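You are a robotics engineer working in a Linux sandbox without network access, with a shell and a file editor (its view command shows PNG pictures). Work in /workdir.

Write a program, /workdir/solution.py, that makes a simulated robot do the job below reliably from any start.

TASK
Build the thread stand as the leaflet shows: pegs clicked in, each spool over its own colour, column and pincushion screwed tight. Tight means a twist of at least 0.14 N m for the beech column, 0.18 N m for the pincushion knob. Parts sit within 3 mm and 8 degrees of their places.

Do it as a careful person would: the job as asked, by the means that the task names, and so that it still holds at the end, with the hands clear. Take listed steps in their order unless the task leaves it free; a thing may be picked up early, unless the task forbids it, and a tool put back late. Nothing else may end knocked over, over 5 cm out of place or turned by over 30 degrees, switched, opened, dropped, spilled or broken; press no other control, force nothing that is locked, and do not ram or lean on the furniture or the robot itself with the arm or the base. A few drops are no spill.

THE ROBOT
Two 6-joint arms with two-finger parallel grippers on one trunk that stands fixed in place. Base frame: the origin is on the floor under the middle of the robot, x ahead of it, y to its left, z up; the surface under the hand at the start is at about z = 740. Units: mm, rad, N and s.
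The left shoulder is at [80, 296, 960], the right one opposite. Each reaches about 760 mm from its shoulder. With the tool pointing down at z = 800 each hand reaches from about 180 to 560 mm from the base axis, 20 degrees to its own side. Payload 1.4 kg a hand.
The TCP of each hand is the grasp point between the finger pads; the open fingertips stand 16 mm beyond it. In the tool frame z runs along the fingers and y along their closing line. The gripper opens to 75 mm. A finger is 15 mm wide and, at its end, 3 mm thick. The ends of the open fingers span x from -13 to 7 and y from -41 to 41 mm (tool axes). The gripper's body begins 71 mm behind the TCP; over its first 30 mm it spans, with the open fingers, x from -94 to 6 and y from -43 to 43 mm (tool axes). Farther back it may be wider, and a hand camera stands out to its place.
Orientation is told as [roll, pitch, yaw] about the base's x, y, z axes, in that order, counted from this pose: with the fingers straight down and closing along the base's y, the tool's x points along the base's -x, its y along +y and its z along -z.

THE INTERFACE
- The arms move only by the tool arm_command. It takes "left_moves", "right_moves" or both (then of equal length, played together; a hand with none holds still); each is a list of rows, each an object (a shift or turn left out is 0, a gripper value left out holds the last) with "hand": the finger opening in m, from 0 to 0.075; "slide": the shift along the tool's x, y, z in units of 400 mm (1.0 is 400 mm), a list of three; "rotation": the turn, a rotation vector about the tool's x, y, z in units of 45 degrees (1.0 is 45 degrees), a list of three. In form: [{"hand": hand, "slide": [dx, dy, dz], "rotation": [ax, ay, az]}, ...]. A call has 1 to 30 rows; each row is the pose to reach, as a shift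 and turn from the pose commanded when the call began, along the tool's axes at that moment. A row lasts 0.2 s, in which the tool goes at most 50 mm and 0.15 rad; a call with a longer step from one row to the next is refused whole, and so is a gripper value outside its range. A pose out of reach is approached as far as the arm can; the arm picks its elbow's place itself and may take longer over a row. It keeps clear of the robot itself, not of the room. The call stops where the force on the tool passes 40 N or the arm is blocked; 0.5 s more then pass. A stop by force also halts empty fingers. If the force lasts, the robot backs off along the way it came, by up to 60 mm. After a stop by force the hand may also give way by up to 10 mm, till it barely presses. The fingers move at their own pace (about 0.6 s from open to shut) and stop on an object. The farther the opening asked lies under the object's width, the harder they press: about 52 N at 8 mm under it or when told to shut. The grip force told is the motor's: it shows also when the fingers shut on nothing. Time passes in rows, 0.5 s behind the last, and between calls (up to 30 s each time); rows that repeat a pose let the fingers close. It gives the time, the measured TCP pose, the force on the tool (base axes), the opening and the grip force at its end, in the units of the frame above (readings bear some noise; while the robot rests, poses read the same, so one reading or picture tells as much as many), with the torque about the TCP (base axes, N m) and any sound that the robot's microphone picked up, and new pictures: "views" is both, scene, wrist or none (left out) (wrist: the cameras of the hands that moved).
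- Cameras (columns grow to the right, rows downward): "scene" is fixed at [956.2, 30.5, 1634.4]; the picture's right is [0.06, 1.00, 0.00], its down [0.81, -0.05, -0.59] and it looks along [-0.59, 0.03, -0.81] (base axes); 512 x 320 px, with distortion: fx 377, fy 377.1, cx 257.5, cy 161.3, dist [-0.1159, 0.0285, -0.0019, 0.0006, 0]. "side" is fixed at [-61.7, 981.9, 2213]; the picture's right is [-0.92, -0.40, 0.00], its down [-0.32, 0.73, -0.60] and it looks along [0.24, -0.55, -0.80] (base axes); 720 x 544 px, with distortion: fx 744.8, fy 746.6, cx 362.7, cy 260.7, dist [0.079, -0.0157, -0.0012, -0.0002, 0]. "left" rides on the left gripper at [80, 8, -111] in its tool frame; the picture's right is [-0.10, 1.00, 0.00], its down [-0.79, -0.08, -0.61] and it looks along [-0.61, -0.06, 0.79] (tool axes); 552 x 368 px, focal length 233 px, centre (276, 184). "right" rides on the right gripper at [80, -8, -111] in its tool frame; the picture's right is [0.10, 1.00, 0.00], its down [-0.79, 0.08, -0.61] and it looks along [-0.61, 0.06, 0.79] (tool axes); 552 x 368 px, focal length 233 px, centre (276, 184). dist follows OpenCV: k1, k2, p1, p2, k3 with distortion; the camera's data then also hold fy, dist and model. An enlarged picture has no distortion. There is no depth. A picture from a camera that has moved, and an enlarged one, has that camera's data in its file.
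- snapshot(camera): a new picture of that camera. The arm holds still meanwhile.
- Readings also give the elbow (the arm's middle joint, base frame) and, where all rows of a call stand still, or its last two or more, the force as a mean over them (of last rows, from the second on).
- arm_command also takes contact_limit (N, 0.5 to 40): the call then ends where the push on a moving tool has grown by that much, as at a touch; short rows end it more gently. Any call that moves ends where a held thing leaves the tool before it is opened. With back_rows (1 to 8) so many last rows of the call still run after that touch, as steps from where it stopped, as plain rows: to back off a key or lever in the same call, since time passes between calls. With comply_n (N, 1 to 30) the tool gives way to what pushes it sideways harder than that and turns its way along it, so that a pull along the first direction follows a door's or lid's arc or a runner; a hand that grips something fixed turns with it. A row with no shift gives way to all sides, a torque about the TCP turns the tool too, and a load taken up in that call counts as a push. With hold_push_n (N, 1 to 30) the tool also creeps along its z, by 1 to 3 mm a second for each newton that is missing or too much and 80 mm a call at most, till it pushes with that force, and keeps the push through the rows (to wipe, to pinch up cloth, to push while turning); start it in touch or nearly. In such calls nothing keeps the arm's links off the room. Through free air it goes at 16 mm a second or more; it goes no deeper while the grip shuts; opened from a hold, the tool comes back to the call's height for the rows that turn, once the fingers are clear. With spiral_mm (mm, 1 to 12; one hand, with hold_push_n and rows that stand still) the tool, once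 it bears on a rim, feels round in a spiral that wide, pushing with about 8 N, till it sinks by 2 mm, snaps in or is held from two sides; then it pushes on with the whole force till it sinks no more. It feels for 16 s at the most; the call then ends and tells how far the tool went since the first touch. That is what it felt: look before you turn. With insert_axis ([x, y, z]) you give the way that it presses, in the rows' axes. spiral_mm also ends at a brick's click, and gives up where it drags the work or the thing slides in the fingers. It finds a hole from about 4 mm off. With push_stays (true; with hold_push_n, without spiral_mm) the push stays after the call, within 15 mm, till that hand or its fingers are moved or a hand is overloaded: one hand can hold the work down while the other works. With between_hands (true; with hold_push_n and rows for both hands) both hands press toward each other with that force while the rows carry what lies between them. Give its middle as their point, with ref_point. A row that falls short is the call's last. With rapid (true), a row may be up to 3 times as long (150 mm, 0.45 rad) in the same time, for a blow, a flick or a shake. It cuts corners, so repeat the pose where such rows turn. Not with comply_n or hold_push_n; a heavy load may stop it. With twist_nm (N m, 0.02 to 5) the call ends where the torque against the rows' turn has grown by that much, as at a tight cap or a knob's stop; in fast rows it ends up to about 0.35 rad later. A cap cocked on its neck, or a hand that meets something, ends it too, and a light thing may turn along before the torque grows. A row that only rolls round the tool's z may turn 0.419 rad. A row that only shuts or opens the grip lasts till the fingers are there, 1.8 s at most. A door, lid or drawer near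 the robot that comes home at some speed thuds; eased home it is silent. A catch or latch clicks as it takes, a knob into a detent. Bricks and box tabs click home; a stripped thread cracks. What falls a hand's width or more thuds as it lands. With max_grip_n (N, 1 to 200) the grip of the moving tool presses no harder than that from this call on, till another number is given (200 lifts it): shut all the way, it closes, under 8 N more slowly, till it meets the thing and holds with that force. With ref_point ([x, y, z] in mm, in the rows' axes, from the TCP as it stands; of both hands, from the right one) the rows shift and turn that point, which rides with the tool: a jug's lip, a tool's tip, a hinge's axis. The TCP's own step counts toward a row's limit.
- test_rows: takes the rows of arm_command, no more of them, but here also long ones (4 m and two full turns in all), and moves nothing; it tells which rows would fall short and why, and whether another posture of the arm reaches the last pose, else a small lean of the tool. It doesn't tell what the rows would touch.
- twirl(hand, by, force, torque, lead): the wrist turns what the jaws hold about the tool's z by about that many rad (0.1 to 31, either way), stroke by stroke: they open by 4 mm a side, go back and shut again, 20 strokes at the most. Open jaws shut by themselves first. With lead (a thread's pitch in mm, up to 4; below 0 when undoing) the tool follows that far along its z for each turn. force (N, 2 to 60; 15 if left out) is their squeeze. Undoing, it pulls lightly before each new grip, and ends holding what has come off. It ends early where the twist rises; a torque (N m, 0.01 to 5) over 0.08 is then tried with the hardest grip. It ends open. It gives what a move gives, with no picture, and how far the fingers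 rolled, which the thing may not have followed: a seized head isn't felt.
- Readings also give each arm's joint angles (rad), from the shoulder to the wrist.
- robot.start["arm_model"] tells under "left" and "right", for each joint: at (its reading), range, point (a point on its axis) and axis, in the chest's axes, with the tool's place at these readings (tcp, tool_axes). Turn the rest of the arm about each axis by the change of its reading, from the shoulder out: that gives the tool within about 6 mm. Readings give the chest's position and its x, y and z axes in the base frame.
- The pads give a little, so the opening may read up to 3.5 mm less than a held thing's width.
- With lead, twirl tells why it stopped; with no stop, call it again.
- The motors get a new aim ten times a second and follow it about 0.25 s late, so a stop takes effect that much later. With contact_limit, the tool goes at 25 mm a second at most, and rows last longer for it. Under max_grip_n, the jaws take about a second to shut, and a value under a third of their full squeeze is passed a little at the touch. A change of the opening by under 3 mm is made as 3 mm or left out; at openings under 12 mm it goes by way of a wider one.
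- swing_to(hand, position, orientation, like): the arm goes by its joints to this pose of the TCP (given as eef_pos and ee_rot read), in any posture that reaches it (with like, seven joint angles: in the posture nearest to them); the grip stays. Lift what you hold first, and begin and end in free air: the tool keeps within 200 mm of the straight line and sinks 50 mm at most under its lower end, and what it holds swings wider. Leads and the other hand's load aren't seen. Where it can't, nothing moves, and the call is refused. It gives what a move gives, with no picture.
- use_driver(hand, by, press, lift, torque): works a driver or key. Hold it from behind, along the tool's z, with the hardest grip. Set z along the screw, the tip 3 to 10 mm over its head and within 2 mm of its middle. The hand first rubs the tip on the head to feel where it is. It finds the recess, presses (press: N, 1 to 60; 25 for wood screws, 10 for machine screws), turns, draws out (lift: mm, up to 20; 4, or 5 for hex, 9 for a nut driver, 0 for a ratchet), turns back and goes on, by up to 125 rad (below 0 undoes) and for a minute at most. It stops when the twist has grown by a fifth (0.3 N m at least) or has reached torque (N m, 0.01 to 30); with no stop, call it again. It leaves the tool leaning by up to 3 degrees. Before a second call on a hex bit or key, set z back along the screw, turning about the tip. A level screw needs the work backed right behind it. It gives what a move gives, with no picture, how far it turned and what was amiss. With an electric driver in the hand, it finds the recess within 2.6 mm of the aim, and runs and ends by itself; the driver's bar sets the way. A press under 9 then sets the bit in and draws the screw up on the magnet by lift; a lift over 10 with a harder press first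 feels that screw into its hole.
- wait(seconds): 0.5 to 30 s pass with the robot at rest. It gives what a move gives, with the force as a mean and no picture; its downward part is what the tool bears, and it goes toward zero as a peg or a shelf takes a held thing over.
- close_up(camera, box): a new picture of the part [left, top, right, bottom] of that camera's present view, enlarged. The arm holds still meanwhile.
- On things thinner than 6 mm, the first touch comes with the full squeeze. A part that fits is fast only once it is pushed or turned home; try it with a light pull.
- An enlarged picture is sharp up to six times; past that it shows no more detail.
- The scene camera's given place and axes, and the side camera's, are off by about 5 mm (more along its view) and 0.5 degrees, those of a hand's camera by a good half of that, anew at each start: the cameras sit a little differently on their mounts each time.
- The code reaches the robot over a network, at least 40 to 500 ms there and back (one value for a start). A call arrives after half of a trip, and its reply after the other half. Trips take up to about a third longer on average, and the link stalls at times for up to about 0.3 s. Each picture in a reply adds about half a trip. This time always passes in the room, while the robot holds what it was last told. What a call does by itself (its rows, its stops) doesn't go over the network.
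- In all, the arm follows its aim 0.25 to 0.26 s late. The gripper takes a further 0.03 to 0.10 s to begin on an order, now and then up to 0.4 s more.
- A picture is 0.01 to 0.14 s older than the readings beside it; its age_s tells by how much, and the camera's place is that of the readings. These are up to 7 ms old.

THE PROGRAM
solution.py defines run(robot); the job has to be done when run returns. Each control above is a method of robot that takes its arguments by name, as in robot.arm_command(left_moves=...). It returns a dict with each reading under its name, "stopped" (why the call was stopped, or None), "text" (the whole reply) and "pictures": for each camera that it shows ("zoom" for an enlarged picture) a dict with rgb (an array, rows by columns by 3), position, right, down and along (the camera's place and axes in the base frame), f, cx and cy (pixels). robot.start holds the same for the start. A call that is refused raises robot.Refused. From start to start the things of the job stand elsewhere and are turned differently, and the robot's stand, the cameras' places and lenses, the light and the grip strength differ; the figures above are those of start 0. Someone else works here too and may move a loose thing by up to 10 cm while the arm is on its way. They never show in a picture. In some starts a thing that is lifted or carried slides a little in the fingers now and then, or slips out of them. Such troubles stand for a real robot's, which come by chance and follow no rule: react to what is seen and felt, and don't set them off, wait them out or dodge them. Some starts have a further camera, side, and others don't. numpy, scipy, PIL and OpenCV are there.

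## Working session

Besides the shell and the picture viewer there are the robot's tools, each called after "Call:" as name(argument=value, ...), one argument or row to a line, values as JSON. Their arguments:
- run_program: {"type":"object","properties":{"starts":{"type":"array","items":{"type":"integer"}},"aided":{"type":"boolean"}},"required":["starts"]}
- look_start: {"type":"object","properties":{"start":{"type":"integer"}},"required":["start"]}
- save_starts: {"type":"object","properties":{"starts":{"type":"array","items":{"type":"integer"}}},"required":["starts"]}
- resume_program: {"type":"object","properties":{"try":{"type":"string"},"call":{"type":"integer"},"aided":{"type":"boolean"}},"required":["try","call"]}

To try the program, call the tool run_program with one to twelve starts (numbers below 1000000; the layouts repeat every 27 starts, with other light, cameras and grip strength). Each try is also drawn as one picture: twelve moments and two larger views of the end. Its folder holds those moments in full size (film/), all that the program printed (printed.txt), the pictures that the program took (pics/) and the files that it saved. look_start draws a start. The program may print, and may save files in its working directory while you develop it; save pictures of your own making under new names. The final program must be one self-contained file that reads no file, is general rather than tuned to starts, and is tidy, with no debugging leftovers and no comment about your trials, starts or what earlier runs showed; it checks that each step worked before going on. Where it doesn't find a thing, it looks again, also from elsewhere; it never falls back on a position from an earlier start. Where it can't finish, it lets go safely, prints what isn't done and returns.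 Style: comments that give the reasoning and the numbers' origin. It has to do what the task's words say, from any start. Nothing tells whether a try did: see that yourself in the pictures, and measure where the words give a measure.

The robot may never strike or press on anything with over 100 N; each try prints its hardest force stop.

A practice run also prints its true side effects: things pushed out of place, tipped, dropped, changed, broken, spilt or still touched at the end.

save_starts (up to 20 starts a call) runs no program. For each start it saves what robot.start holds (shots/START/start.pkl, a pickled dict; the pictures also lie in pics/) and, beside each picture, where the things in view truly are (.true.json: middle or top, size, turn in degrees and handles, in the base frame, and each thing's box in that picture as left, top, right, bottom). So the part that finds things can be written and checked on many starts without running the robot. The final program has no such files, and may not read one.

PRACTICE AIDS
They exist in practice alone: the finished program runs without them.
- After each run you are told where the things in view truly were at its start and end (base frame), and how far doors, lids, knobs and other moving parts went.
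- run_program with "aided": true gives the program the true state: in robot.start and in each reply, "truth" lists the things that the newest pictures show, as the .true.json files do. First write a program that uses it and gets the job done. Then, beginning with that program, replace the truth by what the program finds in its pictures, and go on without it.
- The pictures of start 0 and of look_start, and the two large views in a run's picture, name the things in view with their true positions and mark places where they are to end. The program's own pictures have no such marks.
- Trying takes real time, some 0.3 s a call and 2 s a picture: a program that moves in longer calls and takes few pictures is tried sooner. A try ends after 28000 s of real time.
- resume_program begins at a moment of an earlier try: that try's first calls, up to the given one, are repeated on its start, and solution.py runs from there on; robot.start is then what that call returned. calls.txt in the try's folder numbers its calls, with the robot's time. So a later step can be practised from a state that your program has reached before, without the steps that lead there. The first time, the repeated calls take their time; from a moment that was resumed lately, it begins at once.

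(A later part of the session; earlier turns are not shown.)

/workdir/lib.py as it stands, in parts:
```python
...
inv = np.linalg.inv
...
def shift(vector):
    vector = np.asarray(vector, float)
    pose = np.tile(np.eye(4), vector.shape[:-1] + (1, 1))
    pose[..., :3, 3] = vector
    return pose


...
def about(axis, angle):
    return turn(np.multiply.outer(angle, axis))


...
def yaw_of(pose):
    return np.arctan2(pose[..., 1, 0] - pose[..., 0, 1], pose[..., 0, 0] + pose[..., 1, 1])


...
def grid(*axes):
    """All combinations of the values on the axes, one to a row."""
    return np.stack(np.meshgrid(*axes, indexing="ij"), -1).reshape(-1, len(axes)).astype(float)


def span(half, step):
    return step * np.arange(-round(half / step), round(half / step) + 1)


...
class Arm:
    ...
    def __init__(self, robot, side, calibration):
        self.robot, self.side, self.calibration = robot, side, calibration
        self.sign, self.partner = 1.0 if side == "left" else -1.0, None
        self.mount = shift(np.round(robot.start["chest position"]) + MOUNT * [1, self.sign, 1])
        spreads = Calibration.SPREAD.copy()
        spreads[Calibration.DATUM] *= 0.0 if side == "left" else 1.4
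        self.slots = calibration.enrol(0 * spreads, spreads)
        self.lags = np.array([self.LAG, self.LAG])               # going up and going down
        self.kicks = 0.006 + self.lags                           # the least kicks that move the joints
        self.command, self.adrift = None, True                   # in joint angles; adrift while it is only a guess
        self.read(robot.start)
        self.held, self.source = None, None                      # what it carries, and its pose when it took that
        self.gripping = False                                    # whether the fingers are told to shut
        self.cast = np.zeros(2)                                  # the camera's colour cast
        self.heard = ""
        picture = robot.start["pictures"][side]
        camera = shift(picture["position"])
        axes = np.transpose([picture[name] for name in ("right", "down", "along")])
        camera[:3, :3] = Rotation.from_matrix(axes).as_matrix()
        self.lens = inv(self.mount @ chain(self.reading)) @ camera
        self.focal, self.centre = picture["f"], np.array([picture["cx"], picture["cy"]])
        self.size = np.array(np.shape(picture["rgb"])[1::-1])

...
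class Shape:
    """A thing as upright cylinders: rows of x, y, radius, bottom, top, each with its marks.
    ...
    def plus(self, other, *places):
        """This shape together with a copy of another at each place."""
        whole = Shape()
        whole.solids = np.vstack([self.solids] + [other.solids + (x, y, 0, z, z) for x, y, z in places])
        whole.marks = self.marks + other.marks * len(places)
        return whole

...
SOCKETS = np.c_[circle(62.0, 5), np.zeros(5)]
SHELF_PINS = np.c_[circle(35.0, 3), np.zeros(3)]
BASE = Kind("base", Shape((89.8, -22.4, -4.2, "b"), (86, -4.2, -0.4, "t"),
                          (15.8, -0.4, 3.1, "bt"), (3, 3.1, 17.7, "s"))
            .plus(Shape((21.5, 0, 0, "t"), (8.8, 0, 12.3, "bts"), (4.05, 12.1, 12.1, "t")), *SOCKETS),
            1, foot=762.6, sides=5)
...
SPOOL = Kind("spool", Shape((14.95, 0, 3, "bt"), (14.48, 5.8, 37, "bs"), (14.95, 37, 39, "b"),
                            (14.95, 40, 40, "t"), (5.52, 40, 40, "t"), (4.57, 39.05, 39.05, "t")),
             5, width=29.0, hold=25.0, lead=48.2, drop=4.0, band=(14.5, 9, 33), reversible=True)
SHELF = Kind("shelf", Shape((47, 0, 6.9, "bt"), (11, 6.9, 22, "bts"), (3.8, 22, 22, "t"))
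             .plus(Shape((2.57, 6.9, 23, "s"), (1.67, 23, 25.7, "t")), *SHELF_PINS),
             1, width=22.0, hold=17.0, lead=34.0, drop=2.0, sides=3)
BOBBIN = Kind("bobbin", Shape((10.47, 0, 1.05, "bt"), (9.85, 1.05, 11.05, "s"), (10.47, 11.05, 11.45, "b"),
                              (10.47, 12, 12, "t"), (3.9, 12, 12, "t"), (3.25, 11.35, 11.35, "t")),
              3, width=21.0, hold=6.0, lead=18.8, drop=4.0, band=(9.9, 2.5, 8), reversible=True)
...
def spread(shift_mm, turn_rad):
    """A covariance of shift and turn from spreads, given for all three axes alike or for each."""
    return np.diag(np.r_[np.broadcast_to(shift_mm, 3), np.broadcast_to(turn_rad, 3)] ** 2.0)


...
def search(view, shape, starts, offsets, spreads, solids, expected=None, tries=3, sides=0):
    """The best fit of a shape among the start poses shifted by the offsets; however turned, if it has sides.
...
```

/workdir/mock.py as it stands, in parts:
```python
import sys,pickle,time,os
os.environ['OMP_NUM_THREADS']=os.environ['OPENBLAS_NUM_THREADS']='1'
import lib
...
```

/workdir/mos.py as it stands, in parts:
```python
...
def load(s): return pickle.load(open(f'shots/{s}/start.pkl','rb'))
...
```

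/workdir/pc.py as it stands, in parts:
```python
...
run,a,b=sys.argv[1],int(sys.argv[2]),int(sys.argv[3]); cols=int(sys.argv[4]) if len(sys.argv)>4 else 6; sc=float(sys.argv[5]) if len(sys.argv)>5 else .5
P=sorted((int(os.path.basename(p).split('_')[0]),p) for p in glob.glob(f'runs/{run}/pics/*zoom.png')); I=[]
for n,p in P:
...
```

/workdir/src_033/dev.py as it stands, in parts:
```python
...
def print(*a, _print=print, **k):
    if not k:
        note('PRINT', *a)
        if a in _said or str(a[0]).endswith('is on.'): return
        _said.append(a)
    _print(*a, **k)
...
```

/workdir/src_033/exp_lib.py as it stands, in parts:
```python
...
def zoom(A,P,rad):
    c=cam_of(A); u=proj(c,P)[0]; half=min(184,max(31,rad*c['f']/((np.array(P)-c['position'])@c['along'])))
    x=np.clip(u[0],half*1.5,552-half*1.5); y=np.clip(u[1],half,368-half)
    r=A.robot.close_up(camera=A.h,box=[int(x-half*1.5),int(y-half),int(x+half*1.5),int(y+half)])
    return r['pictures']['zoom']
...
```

Call:
resume_program(
  try="033_start119",
  call=871,
)

```text
start 119: the program crashed; ended at 3308 s after 323 calls; force stops 0; side effects: sew spool blue on the floor; picture: runs/034_start119/film.png
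truly, at the start (base frame, mm): thread stand base middle [429.0, 119.0, 760.0], turned 20.0 degrees; cotton spool middle [537.0, -135.0, 764.0], turned 38.0 degrees; cotton spool middle [433.0, -98.0, 764.0], turned 44.0 degrees; cotton spool middle [383.0, -250.0, 764.0], turned -61.0 degrees; cotton spool middle [545.0, -239.0, 764.0], turned 37.0 degrees; cotton spool middle [476.0, -278.0, 764.0], turned -123.0 degrees; bobbin shelf middle [585.0, 338.0, 757.0], turned -69.0 degrees; pink bobbin middle [590.0, -48.0, 758.0], turned -23.0 degrees; pink bobbin middle [615.0, -140.0, 758.0], turned -90.0 degrees; pink bobbin middle [428.0, -179.0, 750.0], turned 10.0 degrees; beech column middle [598.0, 469.0, 796.0], turned -89.0 degrees; spool peg middle [398.0, 471.0, 780.0], turned -89.0 degrees; spool peg middle [399.0, 386.0, 780.0], turned -89.0 degrees; spool peg middle [400.0, 301.0, 780.0], turned -89.0 degrees; spool peg middle [478.0, 432.0, 780.0], turned -89.0 degrees; spool peg middle [480.0, 342.0, 780.0], turned -89.0 degrees
truly, at the end (base frame, mm): thread stand base middle [429.0, 119.0, 760.0], turned 20.0 degrees; cotton spool middle [450.0, 60.0, 803.0], turned 55.0 degrees; cotton spool middle [490.0, 121.0, 803.0], turned 63.0 degrees; cotton spool middle [445.0, 179.0, 803.0], turned -16.0 degrees; cotton spool middle [-202.0, 325.0, 14.0], turned 56.0 degrees; cotton spool middle [380.0, 80.0, 803.0], turned -88.0 degrees; bobbin shelf middle [428.0, 118.0, 849.0], turned -93.0 degrees; pink bobbin middle [412.0, 150.0, 849.0], turned 11.0 degrees; pink bobbin middle [409.0, 89.0, 849.0], turned -45.0 degrees; pink bobbin middle [463.0, 116.0, 849.0], turned 50.0 degrees; beech column middle [429.0, 119.0, 818.0], turned -138.0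 degrees; spool peg middle [491.0, 121.0, 798.0], turned 172.0 degrees; spool peg middle [450.0, 61.0, 798.0], turned -157.0 degrees; spool peg middle [377.0, 153.0, 798.0], turned -47.0 degrees; spool peg middle [445.0, 179.0, 798.0], turned -126.0 degrees; spool peg middle [380.0, 81.0, 798.0], turned -157.0 degrees
The blue spool isn't where it was expected; looking for it.
Setback: no blue spool can be found.
Traceback (most recent call last):
  File "solution.py", line 2491, in run
    persist(bench, lambda: advance(bench, seats), lambda: bench.reviewed)
    ~~~~~~~^^^^^^^^^^^^^^^^^^^^^^^^^^^^^^^^^^^^^^^^^^^^^^^^^^^^^^^^^^^^^^
  File "solution.py", line 2356, in persist
    step()
    ~~~~^^
  File "solution.py", line 2491, in <lambda>
    persist(bench, lambda: advance(bench, seats), lambda: bench.reviewed)
                           ~~~~~~~^^^^^^^^^^^^^^
  File "solution.py", line 2307, in advance
    return hunt(bench, kind, seats[0].colour)
  File "solution.py", line 1566, in hunt
    if not any(gather(bench, views, kind, colour) for views in rounds()):
           ~~~^^^^^^^^^^^^^^^^^^^^^^^^^^^^^^^^^^^^^^^^^^^^^^^^^^^^^^^^^^
  File "solution.py", line 1566, in <genexpr>
    if not any(gather(bench, views, kind, colour) for views in rounds()):
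               ~~~~~~^^^^^^^^^^^^^^^^^^^^^^^^^^^^
  File "solution.py", line 1548, in gather
    if confirm(bench, thing) and welcome(bench, thing):
       ~~~~~~~^^^^^^^^^^^^^^
  File "solution.py", line 1522, in confirm
    bench.face(arm, middle, 220 + kind.shape.top / 2, yaw, lean)
    ~~~~~~~~~~^^^^^^^^^^^^^^^^^^^^^^^^^^^^^^^^^^^^^^^^^^^^^^^^^^
  File "solution.py", line 1212, in face
    self.travel(arm, self.viewpoint(arm, target, distance, yaw, lean), None if arm.held else arm.WIDEST)
    ~~~~~~~~~~~^^^^^^^^^^^^^^^^^^^^^^^^^^^^^^^^^^^^^^^^^^^^^^^^^^^^^^^^^^^^^^^^^^^^^^^^^^^^^^^^^^^^^^^^^
  File "solution.py", line 1184, in travel
    arm.glide(np.array([np.interp(marks, length, angles) for angles in way.T]).T, opening)
    ~~~~~~~~~^^^^^^^^^^^^^^^^^^^^^^^^^^^^^^^^^^^^^^^^^^^^^^^^^^^^^^^^^^^^^^^^^^^^^^^^^^^^^
  File "solution.py", line 395, in glide
    self.play([*commands, commands[-1], commands[-1], path[-1]], opening)
    ~~~~~~~~~^^^^^^^^^^^^^^^^^^^^^^^^^^^^^^^^^^^^^^^^^^^^^^^^^^^^^^^^^^^^
  File "solution.py", line 369, in play
    reply = self.robot.arm_command(**{self.side + "_moves": moves})
  File "solution.py", line 2405, in call
    if s.last['clock'] > CAP or time.time() - s.t0 > 3 * CAP: raise Cap()
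                                                              ^^^^^^^^^^^
<run_path>.Cap
```

Call:
resume_program(
  try="033_start128",
  call=935,
)

```text
start 128: the program ran to its end; ended at 1970 s after 61 calls; force stops 0; side effects: none; picture: runs/035_start128/film.png
truly, at the start (base frame, mm): thread stand base middle [457.0, 24.0, 760.0], turned 64.0 degrees; cotton spool middle [523.0, -229.0, 764.0], turned -42.0 degrees; cotton spool middle [434.0, -203.0, 764.0], turned 147.0 degrees; cotton spool middle [460.0, -263.0, 764.0], turned -154.0 degrees; cotton spool middle [435.0, -316.0, 764.0], turned -72.0 degrees; cotton spool middle [371.0, -339.0, 764.0], turned -131.0 degrees; bobbin shelf middle [582.0, 279.0, 757.0], turned -65.0 degrees; pink bobbin middle [657.0, -39.0, 746.0], turned 93.0 degrees; pink bobbin middle [537.0, -362.0, 750.0], turned -104.0 degrees; pink bobbin middle [569.0, -250.0, 750.0], turned -67.0 degrees; beech column middle [585.0, 409.0, 796.0], turned -85.0 degrees; spool peg middle [385.0, 396.0, 780.0], turned -85.0 degrees; spool peg middle [393.0, 311.0, 780.0], turned -85.0 degrees; spool peg middle [401.0, 227.0, 780.0], turned -85.0 degrees; spool peg middle [469.0, 363.0, 780.0], turned -85.0 degrees; spool peg middle [477.0, 274.0, 780.0], turned -85.0 degrees
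truly, at the end (base frame, mm): thread stand base middle [457.0, 23.0, 760.0], turned 64.0 degrees; cotton spool middle [513.0, -4.0, 803.0], turned -34.0 degrees; cotton spool middle [500.0, 67.0, 803.0], turned -160.0 degrees; cotton spool middle [427.0, 77.0, 804.0], turned -81.0 degrees; cotton spool middle [395.0, 12.0, 803.0], turned -57.0 degrees; bobbin shelf middle [456.0, 24.0, 849.0], turned -58.0 degrees; pink bobbin middle [457.0, -11.0, 849.0], turned 131.0 degrees; pink bobbin middle [425.0, 40.0, 849.0], turned -87.0 degrees; pink bobbin middle [486.0, 42.0, 849.0], turned -24.0 degrees; beech column middle [457.0, 23.0, 818.0], turned -128.0 degrees; spool peg middle [396.0, 12.0, 798.0], turned 169.0 degrees; spool peg middle [428.0, 78.0, 798.0], turned -70.0 degrees; spool peg middle [513.0, -4.0, 798.0], turned -124.0 degrees; spool peg middle [448.0, -38.0, 798.0], turned -114.0 degrees; spool peg middle [500.0, 67.0, 798.0], turned -118.0 degrees; pincushion knob middle [457.0, 23.0, 877.0], turned 12.0 degrees
[] True call 61 t=1970 real 100
```

```bash
cd /workdir && for r in 034_start119 035_start128; do echo == $r; sed -n '/REVIEW/,$p' runs/$r/notes.txt | head -48 | cut -c1-130; done; grep -c confirm runs/034_start119/notes.txt; grep SETBACK runs/034_start119/notes.txt; grep confirm runs/034_start119/notes.txt | awk '{print $(NF>0?1:1),$3,$4,$5,$6,$7}' | sort -k5 -r | head -8
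```

```text
== 034_start119
REVIEW call 40 t=2227 real 68
     #11 base base sup 0.36 cov 0.90 [ 0.7  0.1 -0.1] [-0.3  0.   0.4] 
     #12 inspect shelf sup 0.52 cov 0.68 [-0.1 -0.3 -0.2] [-0.4  0.2  6.5] 
     #13 inspect red spool sup 0.69 cov 0.32 [-1.   0.   1.3] [0.1 0.3 0. ] 
     #14 inspect yellow spool sup 0.53 cov 0.20 [-0.5  0.   0.1] [ 0.  -0.2 -0. ] 
     #15 inspect green spool sup 0.67 cov 0.78 [-0.4  0.2  0.4] [-0.2 -0.1 -0. ] 
     #16 inspect blue spool sup 0.08 cov 0.66 [ 0.5  0.8 -1.4] [-0.2 -0.3 -0. ] 
     #17 inspect white spool sup 0.65 cov 0.95 [-0.1 -0.2  1. ] [-0.3  0.1 -0. ] 
     #18 inspect bobbin sup 0.62 cov 0.96 [-0.7  0.3  1.5] [-0.  -0.8  0. ] 
     #19 inspect bobbin sup 0.52 cov 0.96 [-0.1 -0.1  0.4] [-0.1 -0.6  0. ] 
     #20 inspect bobbin sup 0.53 cov 0.09 [ 0.  -0.6 -0.8] [ 0.1 -0.1  0. ] 
   review ['yellow spool', 'blue spool', 'bobbin'] 6.492268032946497
     #21 base base sup 0.48 cov 0.91 [-0.2  0.9  0.1] [ 0.1  0.  -0.2] 
     #22 inspect shelf sup 0.55 cov 0.72 [-0.2 -0.2  0.4] [ 0.2  0.4 -0. ] 
     #23 inspect yellow spool sup 0.62 cov 0.18 [-0.5 -0.   0.3] [ 0.  -0.3 -0. ] 
     #24 inspect blue spool sup 0.14 cov 0.86 [ 1.2  0.3 -0.5] [ 1.  -0.4  0. ] 
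     #25 inspect bobbin sup 0.69 cov 0.32 [-1.1 -0.9  1.4] [-0.2 -0.2  0. ] 
   review ['yellow spool', 'blue spool'] 6.4809974339173015
     #26 base base sup 0.51 cov 0.97 [-1.4 -0.9 -0.2] [-0.1 -0.2 -0. ] 
     #27 inspect shelf sup 0.56 cov 0.73 [-0.  -0.1  0. ] [ 0.3 -1.1  0.1] 
     #28 inspect yellow spool sup 0.73 cov 0.66 [-0.8  0.1  0.9] [-0.1 -0.2  0. ] 
     #29 inspect blue spool sup 0.13 cov 0.75 [-0.1 -1.9 -1.5] [ 0.4  0.5 -0. ] 
   review ['blue spool'] 6.583700664828957
     #30 base base sup 0.46 cov 0.81 [ 0.4  0.8 -0. ] [-0.1  0.3 -0.2] 
     #31 inspect shelf sup 0.53 cov 0.81 [ 0.2  0.  -0.1] [-0.3  0.8  0. ] 
     #32 inspect blue spool sup 0.08 cov 0.90 [0.6 1.  1.4] [-0.8  0.7 -0. ] 
   review ['blue spool'] 6.6301928553343314
     #33 base base sup 0.53 cov 0.78 [-0.9  1.  -0.1] [-0.3 -0.1  0.2] 
     #34 inspect shelf sup 0.59 cov 0.72 [-0.1  0.3 -0.3] [-0.1 -0.3 -0.1] 
     #35 inspect blue spool sup 0.07 cov 0.17 [-0.   1.  -1.6] [0.1 0.3 0. ] 
   review ['blue spool'] 6.568679888353927
     #36 base base sup 0.50 cov 0.75 [0.1 1.6 1.5] [ 0.2 -0.   0.2] 
     #37 inspect shelf sup 0.59 cov 0.72 [-0.2 -0.1  0.1] [ 0.3  0.2 -0. ] 
     #38 inspect blue spool sup 0.06 cov 0.69 [-0.3  0.1  0.7] [-0.1  0.  -0. ] 
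   review ['blue spool'] 6.554242448308717
PRINT The blue spool isn't where it was expected; looking for it.
     #50 confirm spool sup 0.39 cov 1.00 [ 27.4  -5.6 -12. ] [-11.    2.7 151.2] 
     #51 confirm spool sup 0.26 cov 1.00 [0.8 0.4 3.4] [-0.2 10.2  2.1] 
     #61 confirm spool sup 0.22 cov 1.00 [ 24.5 -21.5   1.4] [ 0.8 -1.1 72.1] 
     #62 confirm spool sup 0.18 cov 1.00 [  1.6 -14.4   2.4] [ 2.  -4.8 48.4] 
     #72 confirm spool sup 0.15 cov 1.00 [16.7  7.6  0.2] [ -38.1  -22.  -115.6] 
     #73 confirm spool sup 0.42 cov 1.00 [ 0.1 12.3 -5.9] [-0.  -4.3  0.2] 
     #74 spot white spool sup 0.10 cov 1.00 [-9.2  3.2  3.5] [ 0.2  7.  -1.7] 
     #75 confirm white spool sup 0.15 cov 1.00 [-5.9 -8.8 -1.4] [  0.5 -32.   -1.2] 
PRINT Setback: no blue spool can be found.
SETBACK no blue spool can be found call 175 t=2679 real 607
     #103 confirm blue spool sup 0.26 cov 1.00 [-11.6  25.   -5.9] [ 46.5 -46.3 -53.7] 
     #104 confirm blue spool sup 0.35 cov 1.00 [-10.3  25.9  -3.1] [ 28.8 -40.3 -66.4] 
== 035_start128
REVIEW call 39 t=1934 real 69
     #11 base base sup 0.41 cov 0.84 [-1.2 -0.9  0.2] [ 0.1  0.1 -0.3] 
     #12 inspect shelf sup 0.57 cov 0.80 [-0.2  0.7 -0.3] [ 0.6 -0.  -1.7] 
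     #13 inspect red spool sup 0.00 cov 0.00 [0. 0. 0.] [0. 0. 0.] 
     #14 inspect yellow spool sup 0.73 cov 0.65 [-0.4 -0.5  0.4] [ 0.1 -0.1  0. ] 
     #15 inspect green spool sup 0.67 cov 0.71 [-0.5 -0.6  1.1] [0.1 0.1 0. ] 
     #16 inspect blue spool sup 0.73 cov 0.96 [-0.3  0.1  0.6] [-0.   0.1  0. ] 
     #17 inspect white spool sup 0.65 cov 0.54 [ 0.7 -0.3  0.1] [0.  0.1 0. ] 
     #18 inspect bobbin sup 0.67 cov 0.96 [-0.1 -0.1  0.2] [-0.4  0.1  0. ] 
     #19 inspect bobbin sup 0.67 cov 0.64 [-0.3  1.   0.4] [-0.5  0.1  0. ] 
     #20 inspect bobbin sup 0.74 cov 0.73 [ 0.1 -0.3 -0.2] [-0.2 -0.1 -0. ] 
   review ['red spool'] -1.6605197136871377
     #21 base base sup 0.64 cov 0.81 [ 1.   0.9 -0.1] [-0.   0.3  0.2] 
     #22 inspect shelf sup 0.65 cov 0.72 [ 0.4 -0.  -0.5] [-0.5  0.1 -0.1] 
     #23 inspect red spool sup 0.75 cov 0.19 [-0.2  0.2  0.6] [-0.2  0.2  0. ] 
   review ['red spool'] -1.7861213504204514
     #24 base base sup 0.61 cov 0.86 [-0.6 -0.3 -0.5] [0.1 0.  0. ] 
     #25 inspect shelf sup 0.67 cov 0.70 [0.  0.2 0.2] [ 0.3  0.  -0.1] 
     #26 inspect red spool sup 0.77 cov 0.49 [0.2 0.2 0.3] [-0.1  0.   0. ] 
   review [] -1.8849915999952251
PRINT [] True call 61 t=1970 real 100
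14
SETBACK no blue spool can be found call 175 t=2679 real 607
SETBACK no blue spool can be found call 255 t=3006 real 1020
#73 spool sup 0.42 cov 1.00
#72 spool sup 0.15 cov 1.00
#62 spool sup 0.18 cov 1.00
#61 spool sup 0.22 cov 1.00
#51 spool sup 0.26 cov 1.00
#50 spool sup 0.39 cov 1.00
#153 spool sup 0.42 cov 1.00
#152 spool sup 0.18 cov 1.00
```

```bash
cd /workdir && sed -n 1,75p src/p4*.py; grep -n "^def search" -A32 src/p4*.py
```

```text
# ---------------------------------------------------------------------------------------- seeing

class Sighting:
    """A fitted pose with its covariance, and the share of the model's edges that the picture bears out."""

    def __init__(self, pose, covariance, support, coverage):
        self.pose, self.covariance, self.support, self.coverage = pose, covariance, support, coverage
        self.quality = support * min(1.0, coverage / 0.85)


class View:
    """A picture of a hand camera, with the arm's state when it was taken."""

    def __init__(self, arm, rgb, focal, centre):
        self.arm, self.rgb, self.focal, self.centre = arm, rgb, focal, centre
        self.q, self.faces = arm.q, hand_faces(arm.opening)
        self.size = np.array(rgb.shape[1::-1])
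        # Edges are weighed against the brightness round them; the 25 keeps the grain in the darks down.
        self.image = self.colours = cv2.GaussianBlur(rgb.astype(np.float32) + 25, (0, 0), 0.8)
        self.grain = None
        self.refresh()

    @classmethod
    def take(cls, arm, points):
        """An enlarged picture that just holds these points of the room."""
        local = carry(inv(arm.tool() @ arm.true_lens(arm.errors)), points)
        pixels = np.clip(local[:, :2] / np.maximum(local[:, 2:], 1) * arm.focal + arm.centre, 0, arm.size)
        half = arm.size / 2 * np.clip((np.ptp(pixels, axis=0) / arm.size).max(), 1 / 6, 1)   # sharp up to six times
        middle = np.clip((pixels.min(0) + pixels.max(0)) / 2, half, arm.size - half)
        box = np.round(np.r_[middle - half, middle + half]).astype(int).tolist()
        picture = arm.robot.close_up(camera=arm.side, box=box)["pictures"]["zoom"]
        return cls(arm, np.asarray(picture["rgb"]), picture["f"], np.array([picture["cx"], picture["cy"]]))

    def refresh(self):
        """Places the camera by the calibration as it now stands."""
        self.tool = self.arm.tool(self.q)
        self.camera = self.tool @ self.arm.true_lens(self.arm.errors)
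        self.eye = self.camera[:3, 3]

    def reduced(self, point, pixels_per_mm):
        """The same view, no finer than so many pixels to a millimetre at a point."""
        scale = pixels_per_mm * norm(point - self.eye) / self.focal
        if scale > 0.9:
            return self
        view = copy(self)
        view.image = cv2.GaussianBlur(cv2.resize(self.image, None, fx=scale, fy=scale, interpolation=cv2.INTER_AREA),
                                      (0, 0), 0.7)
        view.size, view.grain = np.array(view.image.shape[1::-1]), None
        view.focal, view.centre = self.focal * scale, self.centre * scale
        return view

    def suited(self, kind, pose, facing=0.77):
        """The view and the shape to fit a loose part by.

        A bobbin on its side mirrors the table in its steel. So unless it faces the camera with a
        flange, its thread is fitted alone, in a picture of pinkness.
        """
        ray = pose[:3, 3] - self.eye
        if kind is not BOBBIN or abs(pose[2, 2]) > 0.4 or abs(pose[:3, 2] @ ray) > facing * norm(ray):
            return self, kind.shape
        pinkness = np.log(self.image) @ np.float32([1, -2, 1]) - np.float32(self.arm.cast.sum())
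        view = copy(self)
        view.image, view.grain = np.exp(2 * np.clip(np.dstack([pinkness] * 3), 0.02, 0.45)), None
        return view, THREAD

    def project(self, points):
        local = (points - self.eye) @ self.camera[:3, :3]
        return local[..., :2] / np.maximum(local[..., 2:], 1) * self.focal + self.centre - 0.5

    def sample(self, image, pixels, border=cv2.BORDER_REPLICATE):
        flat = pixels.astype(np.float32).reshape(len(pixels), -1, 2)
        return cv2.remap(image, flat, None, cv2.INTER_LINEAR, borderMode=border).reshape(*pixels.shape[:-1], -1)

209:def search(view, shape, starts, offsets, spreads, solids, expected=None, tries=3, sides=0):
210-    """The best fit of a shape among the start poses shifted by the offsets; however turned, if it has sides.
211-
212-    The spreads count from the expected pose or, if there is none, from each pose that is tried.
213-    """
214-    # Finer than 4.5 pixels to a millimetre, a picture only adds the facets and the grain of things.
215-    coarse, middling, fine = (view.reduced(starts[0][:3, 3], pixels)
216-                              for pixels in (sharpness(shape), 1.6 * sharpness(shape), 4.5))
217-    scores = np.concatenate([coarse.scan(shape, start, offsets, solids) for start in starts])
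218-    poses = (shift(offsets) @ np.array(starts)[:, None]).reshape(-1, 4, 4)
219-    landmarks = carry(poses, np.array([[0, 0, 0], [0, 0, shape.top]])).reshape(-1, 6)
220-    anchors = poses if expected is None else [expected] * len(poses)
221-    best, expected = Sighting(starts[0], spreads, 0.0, 0.0), anchors[0]
222-    for index in peaks(scores, landmarks, 5 / sharpness(shape), tries):
223-        rough = coarse.fit(shape, poses[index], spreads, solids, (6, 4), anchors[index])
224-        sighting = middling.fit(shape, rough.pose, spreads, solids, (4, 3), anchors[index])
225-        if sighting.support > best.support:
226-            best, expected = sighting, anchors[index]
227-    pose = best.pose
228-    if sides:                                    # thin pins count for little beside long round edges
229-        pins, close, turns = shape.eccentric(), view.reduced(pose[:3, 3], 2.5), about(Z, span(np.pi / sides, 0.015))
230-        scores = np.concatenate([close.scan(pins, one, np.zeros((1, 3)), solids) for one in pose @ turns])
231-        if scores.max() > 0.2:                   # pins that show reach about 0.3, other edges half of that
232-            pose, expected = pose @ turns[scores.argmax()], expected @ turns[scores.argmax()]
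233-    # A flange has two edges a millimetre apart, and the fit may have settled on the wrong one.
234-    ray = pose[:3, 3] - view.eye
235-    starts = shift(np.vstack([np.outer((0, -0.8, 0.8), view.camera[:3, 1]), np.outer((-2, 2), ray / norm(ray))])) @ pose
236-    return max((fine.fit(shape, start, spreads, solids, (5, 3, 3), expected) for start in starts),
237-               key=lambda sighting: sighting.support)
238-
239-
240-def sharpness(shape):
241-    """Pixels to a millimetre for a search: enough for the outline, too few for the thread's texture."""
```

```bash
cd /workdir && cat > sk.py <<'E'
"""sk.py RUN x y: the shelf's skew over a clean run's last pictures"""
import sys,glob,os,json
os.environ['OMP_NUM_THREADS']=os.environ['OPENBLAS_NUM_THREADS']='1'
from lib import *
class V(View):
    def refresh(s): pass
class A: q=None; opening=75
def view(p):
    j=json.load(open(p[:-3]+'json')); v=V(A,cv2.imread(p)[...,::-1],j['f'],np.array([j['cx'],j['cy']]))
    v.camera=np.eye(4); v.camera[:3]=np.array([j['right'],j['down'],j['along'],j['position']]).T; v.eye=v.camera[:3,3]; v.tool=v.camera; v.faces=[]; return v
for run in sys.argv[1:]:
    P=sorted((int(os.path.basename(p).split('_')[0]),p) for p in glob.glob(f'runs/{run}/pics/*zoom.png'))
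    lower=BASE.shape.plus(SPOOL.shape,*(SOCKETS+20.3*Z)); disc=Shape((47,73.9,80.8,'bt'),(20,100,114,''),(18,114,135,''))
    whole=lower.plus(disc,(0,0,0)); sh=SHELF.shape.plus(BOBBIN.shape,*(SHELF_PINS+6.9*Z)).plus(Shape((20,26,40,''),(18,40,60,'')),(0,0,0)); sh.marks[1]=sh.marks[2]=''
    v=view(P[-1][1]); ray=v.camera[:3,:3]@np.r_[(v.size/2-v.centre)/v.focal,1]; c=v.eye+ray*(878-v.eye[2])/ray[2]
    pose=shift([*c[:2],762.6]); out=[]
    for k,(n,p) in enumerate(P[-2:-32:-1]):
        v=view(p)
        try: s=search(v,whole,pose@about(Z,span(np.pi/5 if not k else .1,.1)),grid(span(24,3),span(24,3),span(12,6)),spread(15,.06),np.zeros((0,5)))
        except Exception as e: continue
        if s.support<.3 or s.coverage<.3: continue
        pose=shift([*c[:2],762.6])@about(Z,yaw_of(s.pose))
        t=search(v,sh,[s.pose@shift(73.9*Z)],grid(span(2,1),span(2,1),[0]),spread(1.5,.02),np.zeros((0,5)),sides=3)
        a=np.degrees(yaw_of(inv(s.pose)@t.pose))-180
        out.append('%d:%.1f'%(n,(a+12)%24-12))
    print(run,' '.join(out[::-1]),flush=True)
E
(python3 sk.py 033_start110 033_start114 033_start115 033_start119 033_start120 033_start121 > m1.txt 2>&1 &) ; python3 sk.py 033_start123 033_start126 033_start127 033_start128 033_start130 033_start134 > m2.txt 2>&1; sleep 20; cat m1.txt m2.txt
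```

```text
033_start110 902:0.8 911:-2.7 919:0.2 928:0.2 936:0.2 945:0.1 953:0.2 961:0.1 969:1.2 977:2.1 986:2.0 994:2.0 1002:2.5 1010:2.6 1018:2.5 1027:2.5 1035:2.6 1043:4.1 1051:4.0 1059:4.0 1067:4.0 1076:4.0 1084:4.0 1092:4.3 1101:4.2 1109:4.2 1118:3.6
033_start114 667:-11.5 674:11.3 679:-0.8 680:-1.1 694:-1.0 697:-1.1 703:-1.1 710:-0.6 721:-0.2 733:-0.2 746:-0.1 758:-0.1 770:-0.1 783:-0.2 795:-0.9 808:-0.9 820:-0.9 832:-0.8 845:-0.7 858:-0.5 870:-1.1
033_start115 701:-6.0 704:-6.4 705:-5.8 709:-11.1 710:-6.2 723:-0.9 726:-0.8 731:-0.9 737:-0.5 748:-1.4 761:-1.2 773:-1.2 785:-1.2 798:-1.1 810:-0.5 823:-0.4 836:-0.4 848:-0.5 861:-0.5 873:-0.7 886:-0.6 899:-1.1
033_start119 728:8.5 731:6.1 732:6.2 737:0.6 738:0.7 771:1.2 782:0.6 794:0.5 807:0.7 819:0.7 831:0.7 844:0.6 856:0.6 868:0.7 881:0.8 893:6.6 905:6.6 918:6.6 930:6.5
033_start120 710:3.3 714:3.7 717:3.6 718:3.6 722:0.8 723:0.8 735:0.5 738:0.6 744:0.5 752:1.0 763:0.3 775:0.2 788:0.2 800:0.2 813:0.2 825:0.2 837:0.2 851:0.2 863:0.2 875:0.3 888:0.2 900:0.0 912:0.4
033_start121 681:3.1 682:3.5 686:0.3 687:0.6 699:0.6 702:0.5 710:0.4 717:0.4 719:0.4 730:0.8 742:0.9 755:0.8 767:0.9 780:1.0 792:0.8 804:0.9 817:0.9 829:0.9 842:0.8 854:0.8 866:0.7 879:0.8 892:0.3
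033_start123 799:-0.1 803:0.2 804:-0.0 816:0.7 819:0.6 827:0.8 835:0.6 847:1.2 860:1.2 872:1.4 884:1.3 897:1.3 909:1.3 921:1.4 934:1.4 946:1.3 958:1.5 971:1.5 983:1.4 995:1.3
033_start126 745:4.1 747:4.0 750:3.4 751:3.1 755:0.1 756:0.6 768:0.8 771:0.8 781:0.8 790:0.9 801:0.9 813:0.9 826:0.9 838:0.9 851:0.8 863:1.0 875:0.9 888:1.0 900:0.9 912:0.9 925:0.9 937:1.0 949:0.9
033_start127 738:1.3 739:1.5 753:1.5 756:1.6 766:1.4 769:1.3 775:0.9 777:1.5 788:4.3 802:1.2 815:2.0 829:2.1 841:2.2 854:3.6 867:2.0 879:2.1 892:2.1 905:2.2 917:2.3 929:2.1 942:2.3
033_start128 782:-1.8 785:-1.7 788:-1.9 796:-1.8 798:-1.8 808:-2.5 820:-2.4 831:-2.3 842:-2.3 854:-2.3 865:-2.3 876:-2.2 888:-2.3 899:-2.2 910:-2.1 921:-2.1 933:-2.0 944:-2.1 956:-2.0 969:-2.1 981:-2.0 993:-2.3
033_start130 1031:-0.8 1034:-1.2 1039:-1.2 1049:-1.2 1054:-1.2 1060:-1.2 1071:-1.4 1081:-1.3 1091:-1.3 1101:-1.2 1111:-1.2 1120:-1.2 1130:-1.2 1139:-1.1 1149:-1.9 1159:-1.0 1169:-0.7 1178:-0.6 1188:-0.7 1198:-0.8 1207:-0.9 1216:-0.9 1225:-0.9 1234:-1.1 1243:-0.5
033_start134 722:-8.1 723:-8.0 727:-1.1 728:-0.8 744:-1.6 747:-9.9 757:-1.5 761:-9.3 769:-1.4 780:-1.3 792:-1.4 805:-1.2 817:-1.3 830:-1.3 842:-1.2 854:-1.2 868:-1.3 880:-1.2 892:-1.1 905:-1.1 917:-1.1 929:-1.0 942:-1.4
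```

```bash
cd /workdir && grep close_up runs/033_start119/calls.txt | tail -n 7; cat > solution.py <<'E'
def run(robot):
    print([l for l in robot.start['text'].split('\n') if 'right_' not in l and 'chest' not in l and 'joint' not in l][:12])
    raise SystemError('probe only')
E
```

```text
806 1947.7 s close_up
818 1980.9 s close_up
830 2014.4 s close_up
842 2047.7 s close_up
854 2080.7 s close_up
866 2114.9 s close_up
867 2116.3 s close_up
```

Call:
resume_program(
  try="033_start119",
  call=820,
)

```text
start 119: the program crashed; ended at 1992 s after 0 calls; force stops 0; side effects: none; picture: runs/036_start119/film.png
truly, at the start (base frame, mm): thread stand base middle [429.0, 119.0, 760.0], turned 20.0 degrees; cotton spool middle [537.0, -135.0, 764.0], turned 38.0 degrees; cotton spool middle [433.0, -98.0, 764.0], turned 44.0 degrees; cotton spool middle [383.0, -250.0, 764.0], turned -61.0 degrees; cotton spool middle [545.0, -239.0, 764.0], turned 37.0 degrees; cotton spool middle [476.0, -278.0, 764.0], turned -123.0 degrees; bobbin shelf middle [585.0, 338.0, 757.0], turned -69.0 degrees; pink bobbin middle [590.0, -48.0, 758.0], turned -23.0 degrees; pink bobbin middle [615.0, -140.0, 758.0], turned -90.0 degrees; pink bobbin middle [428.0, -179.0, 750.0], turned 10.0 degrees; beech column middle [598.0, 469.0, 796.0], turned -89.0 degrees; spool peg middle [398.0, 471.0, 780.0], turned -89.0 degrees; spool peg middle [399.0, 386.0, 780.0], turned -89.0 degrees; spool peg middle [400.0, 301.0, 780.0], turned -89.0 degrees; spool peg middle [478.0, 432.0, 780.0], turned -89.0 degrees; spool peg middle [480.0, 342.0, 780.0], turned -89.0 degrees
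truly, at the end (base frame, mm): thread stand base middle [429.0, 119.0, 760.0], turned 20.0 degrees; cotton spool middle [450.0, 60.0, 803.0], turned 55.0 degrees; cotton spool middle [490.0, 121.0, 803.0], turned 64.0 degrees; cotton spool middle [445.0, 179.0, 803.0], turned -16.0 degrees; cotton spool middle [377.0, 153.0, 803.0], turned 69.0 degrees; cotton spool middle [380.0, 80.0, 803.0], turned -88.0 degrees; bobbin shelf middle [429.0, 119.0, 849.0], turned -98.0 degrees; pink bobbin middle [417.0, 151.0, 849.0], turned -1.0 degrees; pink bobbin middle [408.0, 92.0, 849.0], turned -49.0 degrees; pink bobbin middle [464.0, 114.0, 849.0], turned 47.0 degrees; beech column middle [429.0, 119.0, 818.0], turned -137.0 degrees; spool peg middle [491.0, 122.0, 798.0], turned 173.0 degrees; spool peg middle [450.0, 61.0, 798.0], turned -157.0 degrees; spool peg middle [377.0, 153.0, 798.0], turned -47.0 degrees; spool peg middle [445.0, 179.0, 798.0], turned -126.0 degrees; spool peg middle [380.0, 81.0, 798.0], turned -156.0 degrees
['clock: 1991.9', 'left_eef_pos: [427.8, 114.6, 888.5]', 'left_ee_rot: [-0.036, 0.017, 1.072]', 'left_force: [-0.9, 0.4, -0.5]', 'left_moment: [0.04, -0.01, 0.03]', 'left_width: 50.4', 'left_grip_force: 0.0', 'left_elbow: [211.0, 244.2, 1183.0]']
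Traceback (most recent call last):
  File "solution.py", line 3, in run
    raise SystemError('probe only')
SystemError: probe only
```

```bash
cd /workdir; sed -n 60,330p src/p2*.py
```

```text
    hand. So a command leads the wanted angle by that lag, which is learnt from move to move.
    """

    LAG = np.array([0.013, 0.033, 0.027, 0.026, 0.022, 0.020])   # read off free moves
    STIFFNESS = np.array([70.0, 76.0, 76.0, 9.0, 9.0, 4.8])      # N m / rad, from pressing on the table
    # The readings are the motors'. Against the hand camera's picture, a motor runs ahead of its link by
    # a share of its own lag, and by its gear's play.
    WIND_UP = np.array([0.13, 0.055, 0.055, 0.10, 0.11, 0.11])
    PLAY = np.array([0.0022, 0.0, 0.0, 0.0007, 0.0013, 0.0013])
    KICK_YIELD = 0.45                                            # a joint moves by this share of a kick's excess
    HAND = 260.0                                                 # from the wrist to the fingertips
    WIDEST = 75.0

    def __init__(self, robot, side, calibration):
        self.robot, self.side, self.calibration = robot, side, calibration
        self.sign, self.partner = 1.0 if side == "left" else -1.0, None
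        self.mount = shift(np.round(robot.start["chest position"]) + MOUNT * [1, self.sign, 1])
        spreads = Calibration.SPREAD.copy()
        spreads[Calibration.DATUM] *= 0.0 if side == "left" else 1.4
        self.slots = calibration.enrol(0 * spreads, spreads)
        self.lags = np.array([self.LAG, self.LAG])               # going up and going down
        self.kicks = 0.006 + self.lags                           # the least kicks that move the joints
        self.command, self.adrift = None, True                   # in joint angles; adrift while it is only a guess
        self.read(robot.start)
        self.held, self.source = None, None                      # what it carries, and its pose when it took that
        self.gripping = False                                    # whether the fingers are told to shut
        self.cast = np.zeros(2)                                  # the camera's colour cast
        self.heard = ""
        picture = robot.start["pictures"][side]
        camera = shift(picture["position"])
        axes = np.transpose([picture[name] for name in ("right", "down", "along")])
        camera[:3, :3] = Rotation.from_matrix(axes).as_matrix()
        self.lens = inv(self.mount @ chain(self.reading)) @ camera
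        self.focal, self.centre = picture["f"], np.array([picture["cx"], picture["cy"]])
        self.size = np.array(np.shape(picture["rgb"])[1::-1])

    def read(self, reply):
        """Takes the joint angles from a reply. They come in steps of 0.1 degree; the position refines them."""
        raw = reply[self.side + "_joint angles"]
        q = np.array([-self.sign * raw[0], raw[1], raw[3], raw[4],
                      self.sign * (raw[5] - np.pi / 2), self.sign * raw[6]])
        told = shift(reply[self.side + "_eef_pos"])
        told[:3, :3] = Rotation.from_euler("xyz", reply[self.side + "_ee_rot"]).as_matrix()
        weights = 1 / np.repeat([0.1, 0.0006], 3)
        slope = jacobian(q) * weights[:, None]
        error = difference(told @ DOWN, self.mount @ chain(q)) * weights
        self.reading = q + np.linalg.solve(slope.T @ slope + np.eye(6) / 0.0006 ** 2, slope.T @ error)
        self.command = self.reading if self.command is None else self.command
        load = self.command - self.reading
        self.q = self.reading - self.WIND_UP * load - self.PLAY * np.tanh(load / 0.003)
        self.opening = reply[self.side + "_width"]
        self.force = np.array(reply[self.side + "_force"])
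        self.moment = np.array(reply[self.side + "_moment"])

    # ---- where the hand truly is

    @staticmethod
    def true_angles(errors, q):
        """The links' angles with the motors' offsets and the sag under the arm's weight."""
        unfolded = unfold(q)
        hand = -130 * np.sin(unfolded[..., 3])          # the hand's weight acts about 130 mm below the wrist
        whole = unfolded[..., 1] + hand
        levers = np.stack([whole, whole - UPPER_ARM * np.sin(q[..., SHOULDER]), hand], -1) / 400
        angles = q + errors[..., Calibration.OFFSET]
        angles[..., SHOULDER:YAW] += errors[..., Calibration.SAG] * levers
        return angles

    def true_mount(self, errors, q):
        """Over the elbow's last 0.65 rad to stretched, the mount seems to move by up to 15 mm and a degree."""
        stretch = np.maximum(1 - (q[..., ELBOW, None] - STRAIGHT) / 0.65, 0)
        error = errors[..., Calibration.MOUNT] + stretch * errors[..., Calibration.STRETCH]
        return self.mount @ shift(error[..., :3]) @ turn(error[..., 3:])

    def true_lens(self, errors):
        error = errors[..., Calibration.CAMERA]
        return shift(error[..., :3]) @ self.lens @ turn(error[..., 3:])

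    def true_tool(self, errors, q):
        return self.true_mount(errors, q) @ chain(self.true_angles(errors, q))

    @property
    def errors(self):
        return self.calibration.state[self.slots]

    def tool(self, q=None):
        return self.true_tool(self.errors, self.q if q is None else q)

    pose = property(tool)

    def locate(self, point, q=None):
        """Where a point of the tool is in the room."""
        return carry(self.tool(q), point[None])[..., 0, :]

    def joints(self, pose):
        """The angles at which the tool truly has this pose."""
        q = unchain(inv(self.mount) @ pose)
        for share in (1, 0.7, 0.7, 0.7, 0.7):
            q = q + share * (unchain(inv(self.true_mount(self.errors, q)) @ pose) - self.true_angles(self.errors, q))
        return q

    def margin(self, pose):
        """The leeway at this pose, less 0.1 for each millimetre past the first three that the arm falls short of it."""
        q = self.joints(pose)
        return leeway(q) - 0.1 * np.maximum(norm((self.tool(q) - pose)[..., :3, 3], axis=-1) - 3, 0)

    # ---- commands

    def resume(self):
        """Makes the command known again, at the start or after a stop, without moving the hand."""
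        pose = self.mount @ chain(self.reading)
        angles = Rotation.from_matrix((pose @ DOWN)[:3, :3]).as_euler("xyz")
        try:
            reply = self.robot.swing_to(hand=self.side, position=pose[:3, 3].tolist(), orientation=angles.tolist())
        except self.robot.Refused:                # too near the robot's body; the guess will do to get away
            note("      resume refused")  #dev
            return
        self.command, self.adrift = self.reading, False
        self.read(reply)

    def play(self, commands, opening=None):
        """Sends joint commands, a row each, split where a row would pass 50 mm or 0.15 rad."""
        if self.adrift:
            self.resume()
        before = self.q  #dev
        rows = [self.command]
        for command in np.clip(commands, LOWEST, HIGHEST):
            step = difference(chain(command), chain(rows[-1]))
            count = int(max(norm(step[:3]) / 47, norm(step[3:]) / 0.142)) + 1
            rows.extend(np.linspace(rows[-1], command, count + 1)[1:])
        for first in range(1, len(rows), 30):
            batch = np.array(rows[first:first + 30])
            steps = difference(inv(chain(self.command)) @ chain(batch), np.eye(4))
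            moves = [{"slide": (step[:3] / 400).tolist(), "rotation": (step[3:] / (np.pi / 4)).tolist()}
                     for step in steps]
            if opening is not None:
                moves[0]["hand"], self.gripping = min(opening, self.WIDEST) / 1000, opening == 0
            reply = self.robot.arm_command(**{self.side + "_moves": moves})
            trouble = reply["stopped"] or ("out of reach" in reply["text"] and "out of reach")
            self.command = batch[-1]
            if trouble:                           # a stop sets the commands of both arms back to where they are
                for arm in self, self.partner:
                    arm.command, arm.adrift = None, True
                self.partner.read(reply)
            self.read(reply)
            played(self, before, batch)  #dev
            self.heard += reply["text"]
            if trouble:
                raise Setback(f"the {self.side} arm was stopped: {trouble}")

    def lead(self, path):
        """The commands that make the joints follow a path, and the way each joint's last run went."""
        steps = np.diff(np.vstack([self.q, path]), axis=0)
        sense = np.sign(steps) * (abs(steps).sum(0) > 0.004)      # smaller steps can't be made this way
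        for row in range(1, len(sense)):
            sense[row] = np.where(abs(steps[row]) > 1e-5, sense[row], sense[row - 1])
        lags = np.where(sense > 0, self.lags[0], self.lags[1]) * sense
        last_run = (np.cumprod(sense[::-1] == sense[-1], axis=0) * steps[::-1]).sum(0)
        return np.vstack([self.q + 0.7 * lags[0], path + lags]), last_run

    def glide(self, path, opening=None, free=True):
        """Follows joint angles, a row each, and ends without load. A move through free air tells the lags."""
        commands, last_run = self.lead(path)
        self.play([*commands, commands[-1], commands[-1], path[-1]], opening)
        if free:
            short = np.clip((path[-1] - self.q) * np.sign(last_run), -0.01, 0.01)
            self.lags += 0.5 * short * np.array([last_run > 0.015, last_run < -0.015])
            self.lags = np.clip(self.lags, 0.3 * self.LAG, 2 * self.LAG)

    def bear_along(self, path, force, point):
        """Follows joint angles while a point of the tool presses down, and stays under that load."""
        commands, _ = self.lead(path)
        commands += [self.bearing(force, point, q) for q in (self.q, *path)]
        self.play([*commands, commands[-1]])

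    def relax(self, opening=None):
        """Takes all load off the joints; then, if an opening is given, moves the fingers."""
        if self.adrift or (abs(self.command - self.q) > 0.5 * self.LAG).any():
            self.play([self.q] * 2)
        if opening is not None:
            self.play([self.q] * 4, opening)

    def line(self, pose, speed=12.0, **options):
        """Takes the tool straight to a pose, by speed mm a row at most."""
        start = self.tool()
        step = difference(pose, start)
        count = int(1.5 * max(norm(step[:3]), 320 * norm(step[3:])) / speed) + 2
        poses = displaced(start, np.outer(ease(count), step))
        self.glide(fold(unfold(self.joints(poses)), least_bend=0.18), **options)

    # The last millimetres. A joint that is led slowly sticks and then jumps by 2 to 6 mm at the hand, but a
    # short kick moves it by less. Heading and elbow rest meanwhile: the wrist does the aiming, which tilts
    # the hand by a degree at most, and the shoulder alone swings the hand down on a known arc.

    def poised(self, pose, height):
        """The tool's pose from which the shoulder alone lowers it by height to this pose."""
        q = self.joints(pose)
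        q[SHOULDER] += height / jacobian(q)[2, SHOULDER]
        return self.tool(q)

    def solve(self, point, target):
        """The angles that take a point of the tool to a target by shoulder and wrist alone."""
        q, free = self.q.copy(), [SHOULDER, PITCH, YAW]
        for _ in range(4):
            slope = (self.locate(point, q + 1e-5 * np.eye(6)[free]) - self.locate(point, q)).T / 1e-5
            q[free] += np.linalg.solve(slope, target - self.locate(point, q))
        return q

    def aside(self, point, target):
        """By how much the shoulder's arc takes a point of the tool past a target."""
        return self.HAND * norm((self.solve(point, target) - self.q)[[PITCH, YAW]])

    def kick(self, step):
        """Moves joints by a few milliradians, with a command that lasts for one row only."""
        start, sense = self.q, np.sign(step)
        ways = np.array([sense > 0, sense < 0])
        kick = (self.kicks * ways).sum(0) + np.minimum(abs(step), 0.02) / self.KICK_YIELD
        self.play([start + sense * kick, start + step, start + step])
        short = np.clip(abs(step) - sense * (self.q - start), -0.004, 0.004)
        self.kicks = np.clip(self.kicks + ways * 0.4 * short / self.KICK_YIELD, 0.5 * self.LAG, 2.2 * self.LAG)

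    def aim(self, point, target, within, height=0.0, slack=1.0, kicks=8):
        """Brings a point of the tool onto the shoulder's arc through a target, height (give or take slack) above it."""
        shares = np.ones(6)
        for _ in range(kicks):
            start, step = self.q, self.solve(point, target) - self.q
            rise = -jacobian(self.q)[2, SHOULDER]
            step[SHOULDER] -= height / rise
            step *= abs(step) * (0, rise / slack, 0, self.HAND / within, self.HAND / within, 0) > 1
            if not step.any():
                break
            self.kick(shares * step)
            # A folded arm has little inertia, so a large kick may take it twice as far.
            shares[(abs(step) > 0.008) & (abs(self.q - start) > 1.6 * abs(step))] *= 0.6

    def bearing(self, force, point, q):
        """The commands' share that makes a point of the tool press down with a force."""
        slope = (self.locate(point, q + 1e-5 * np.eye(6)) - self.locate(point, q))[:, 2] / 1e-5
        return -force * slope / 1000 / self.STIFFNESS

    def lower(self, height):
        """Swings the hand down by the shoulder alone. What stops it short bears 0.4 N for each millimetre."""
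        step = -height / jacobian(self.q)[2, SHOULDER]
        self.play(self.q + np.outer(self.lags[0, SHOULDER] + step * np.minimum(np.arange(7) / 4, 1),
                                    np.eye(6)[SHOULDER]))

    def press(self, force, point, wiggle=0.0):
        """Presses a point of the tool down on what it touches, while the wrist urges it round with wiggle N."""
        command = self.q + self.bearing(force, point, self.q) + self.lags[0] * np.eye(6)[SHOULDER]
        rows = list(np.linspace(self.command, command, 4)[1:])
        if wiggle:
            # Once round, once back, and then fading, so that a wrist that is free ends where it began.
            ring = (circle(1.0, 6) @ np.eye(6)[[PITCH, YAW]])[[*range(6), *range(5, -1, -1), 4, 2, 0, 4, 2, 0]]
            sizes = np.outer(np.r_[np.ones(12), np.linspace(0.95, 0.55, 6)],
                             self.LAG + wiggle * self.HAND / 1000 / self.STIFFNESS)
            rows.extend(command + sizes * ring)
        self.play([*rows, command, command])


def ease(count):
    """Shares of a way for count rows, with a gentle start and end."""
    return (1 - np.cos(np.linspace(0, np.pi, count + 1)[1:])) / 2
```

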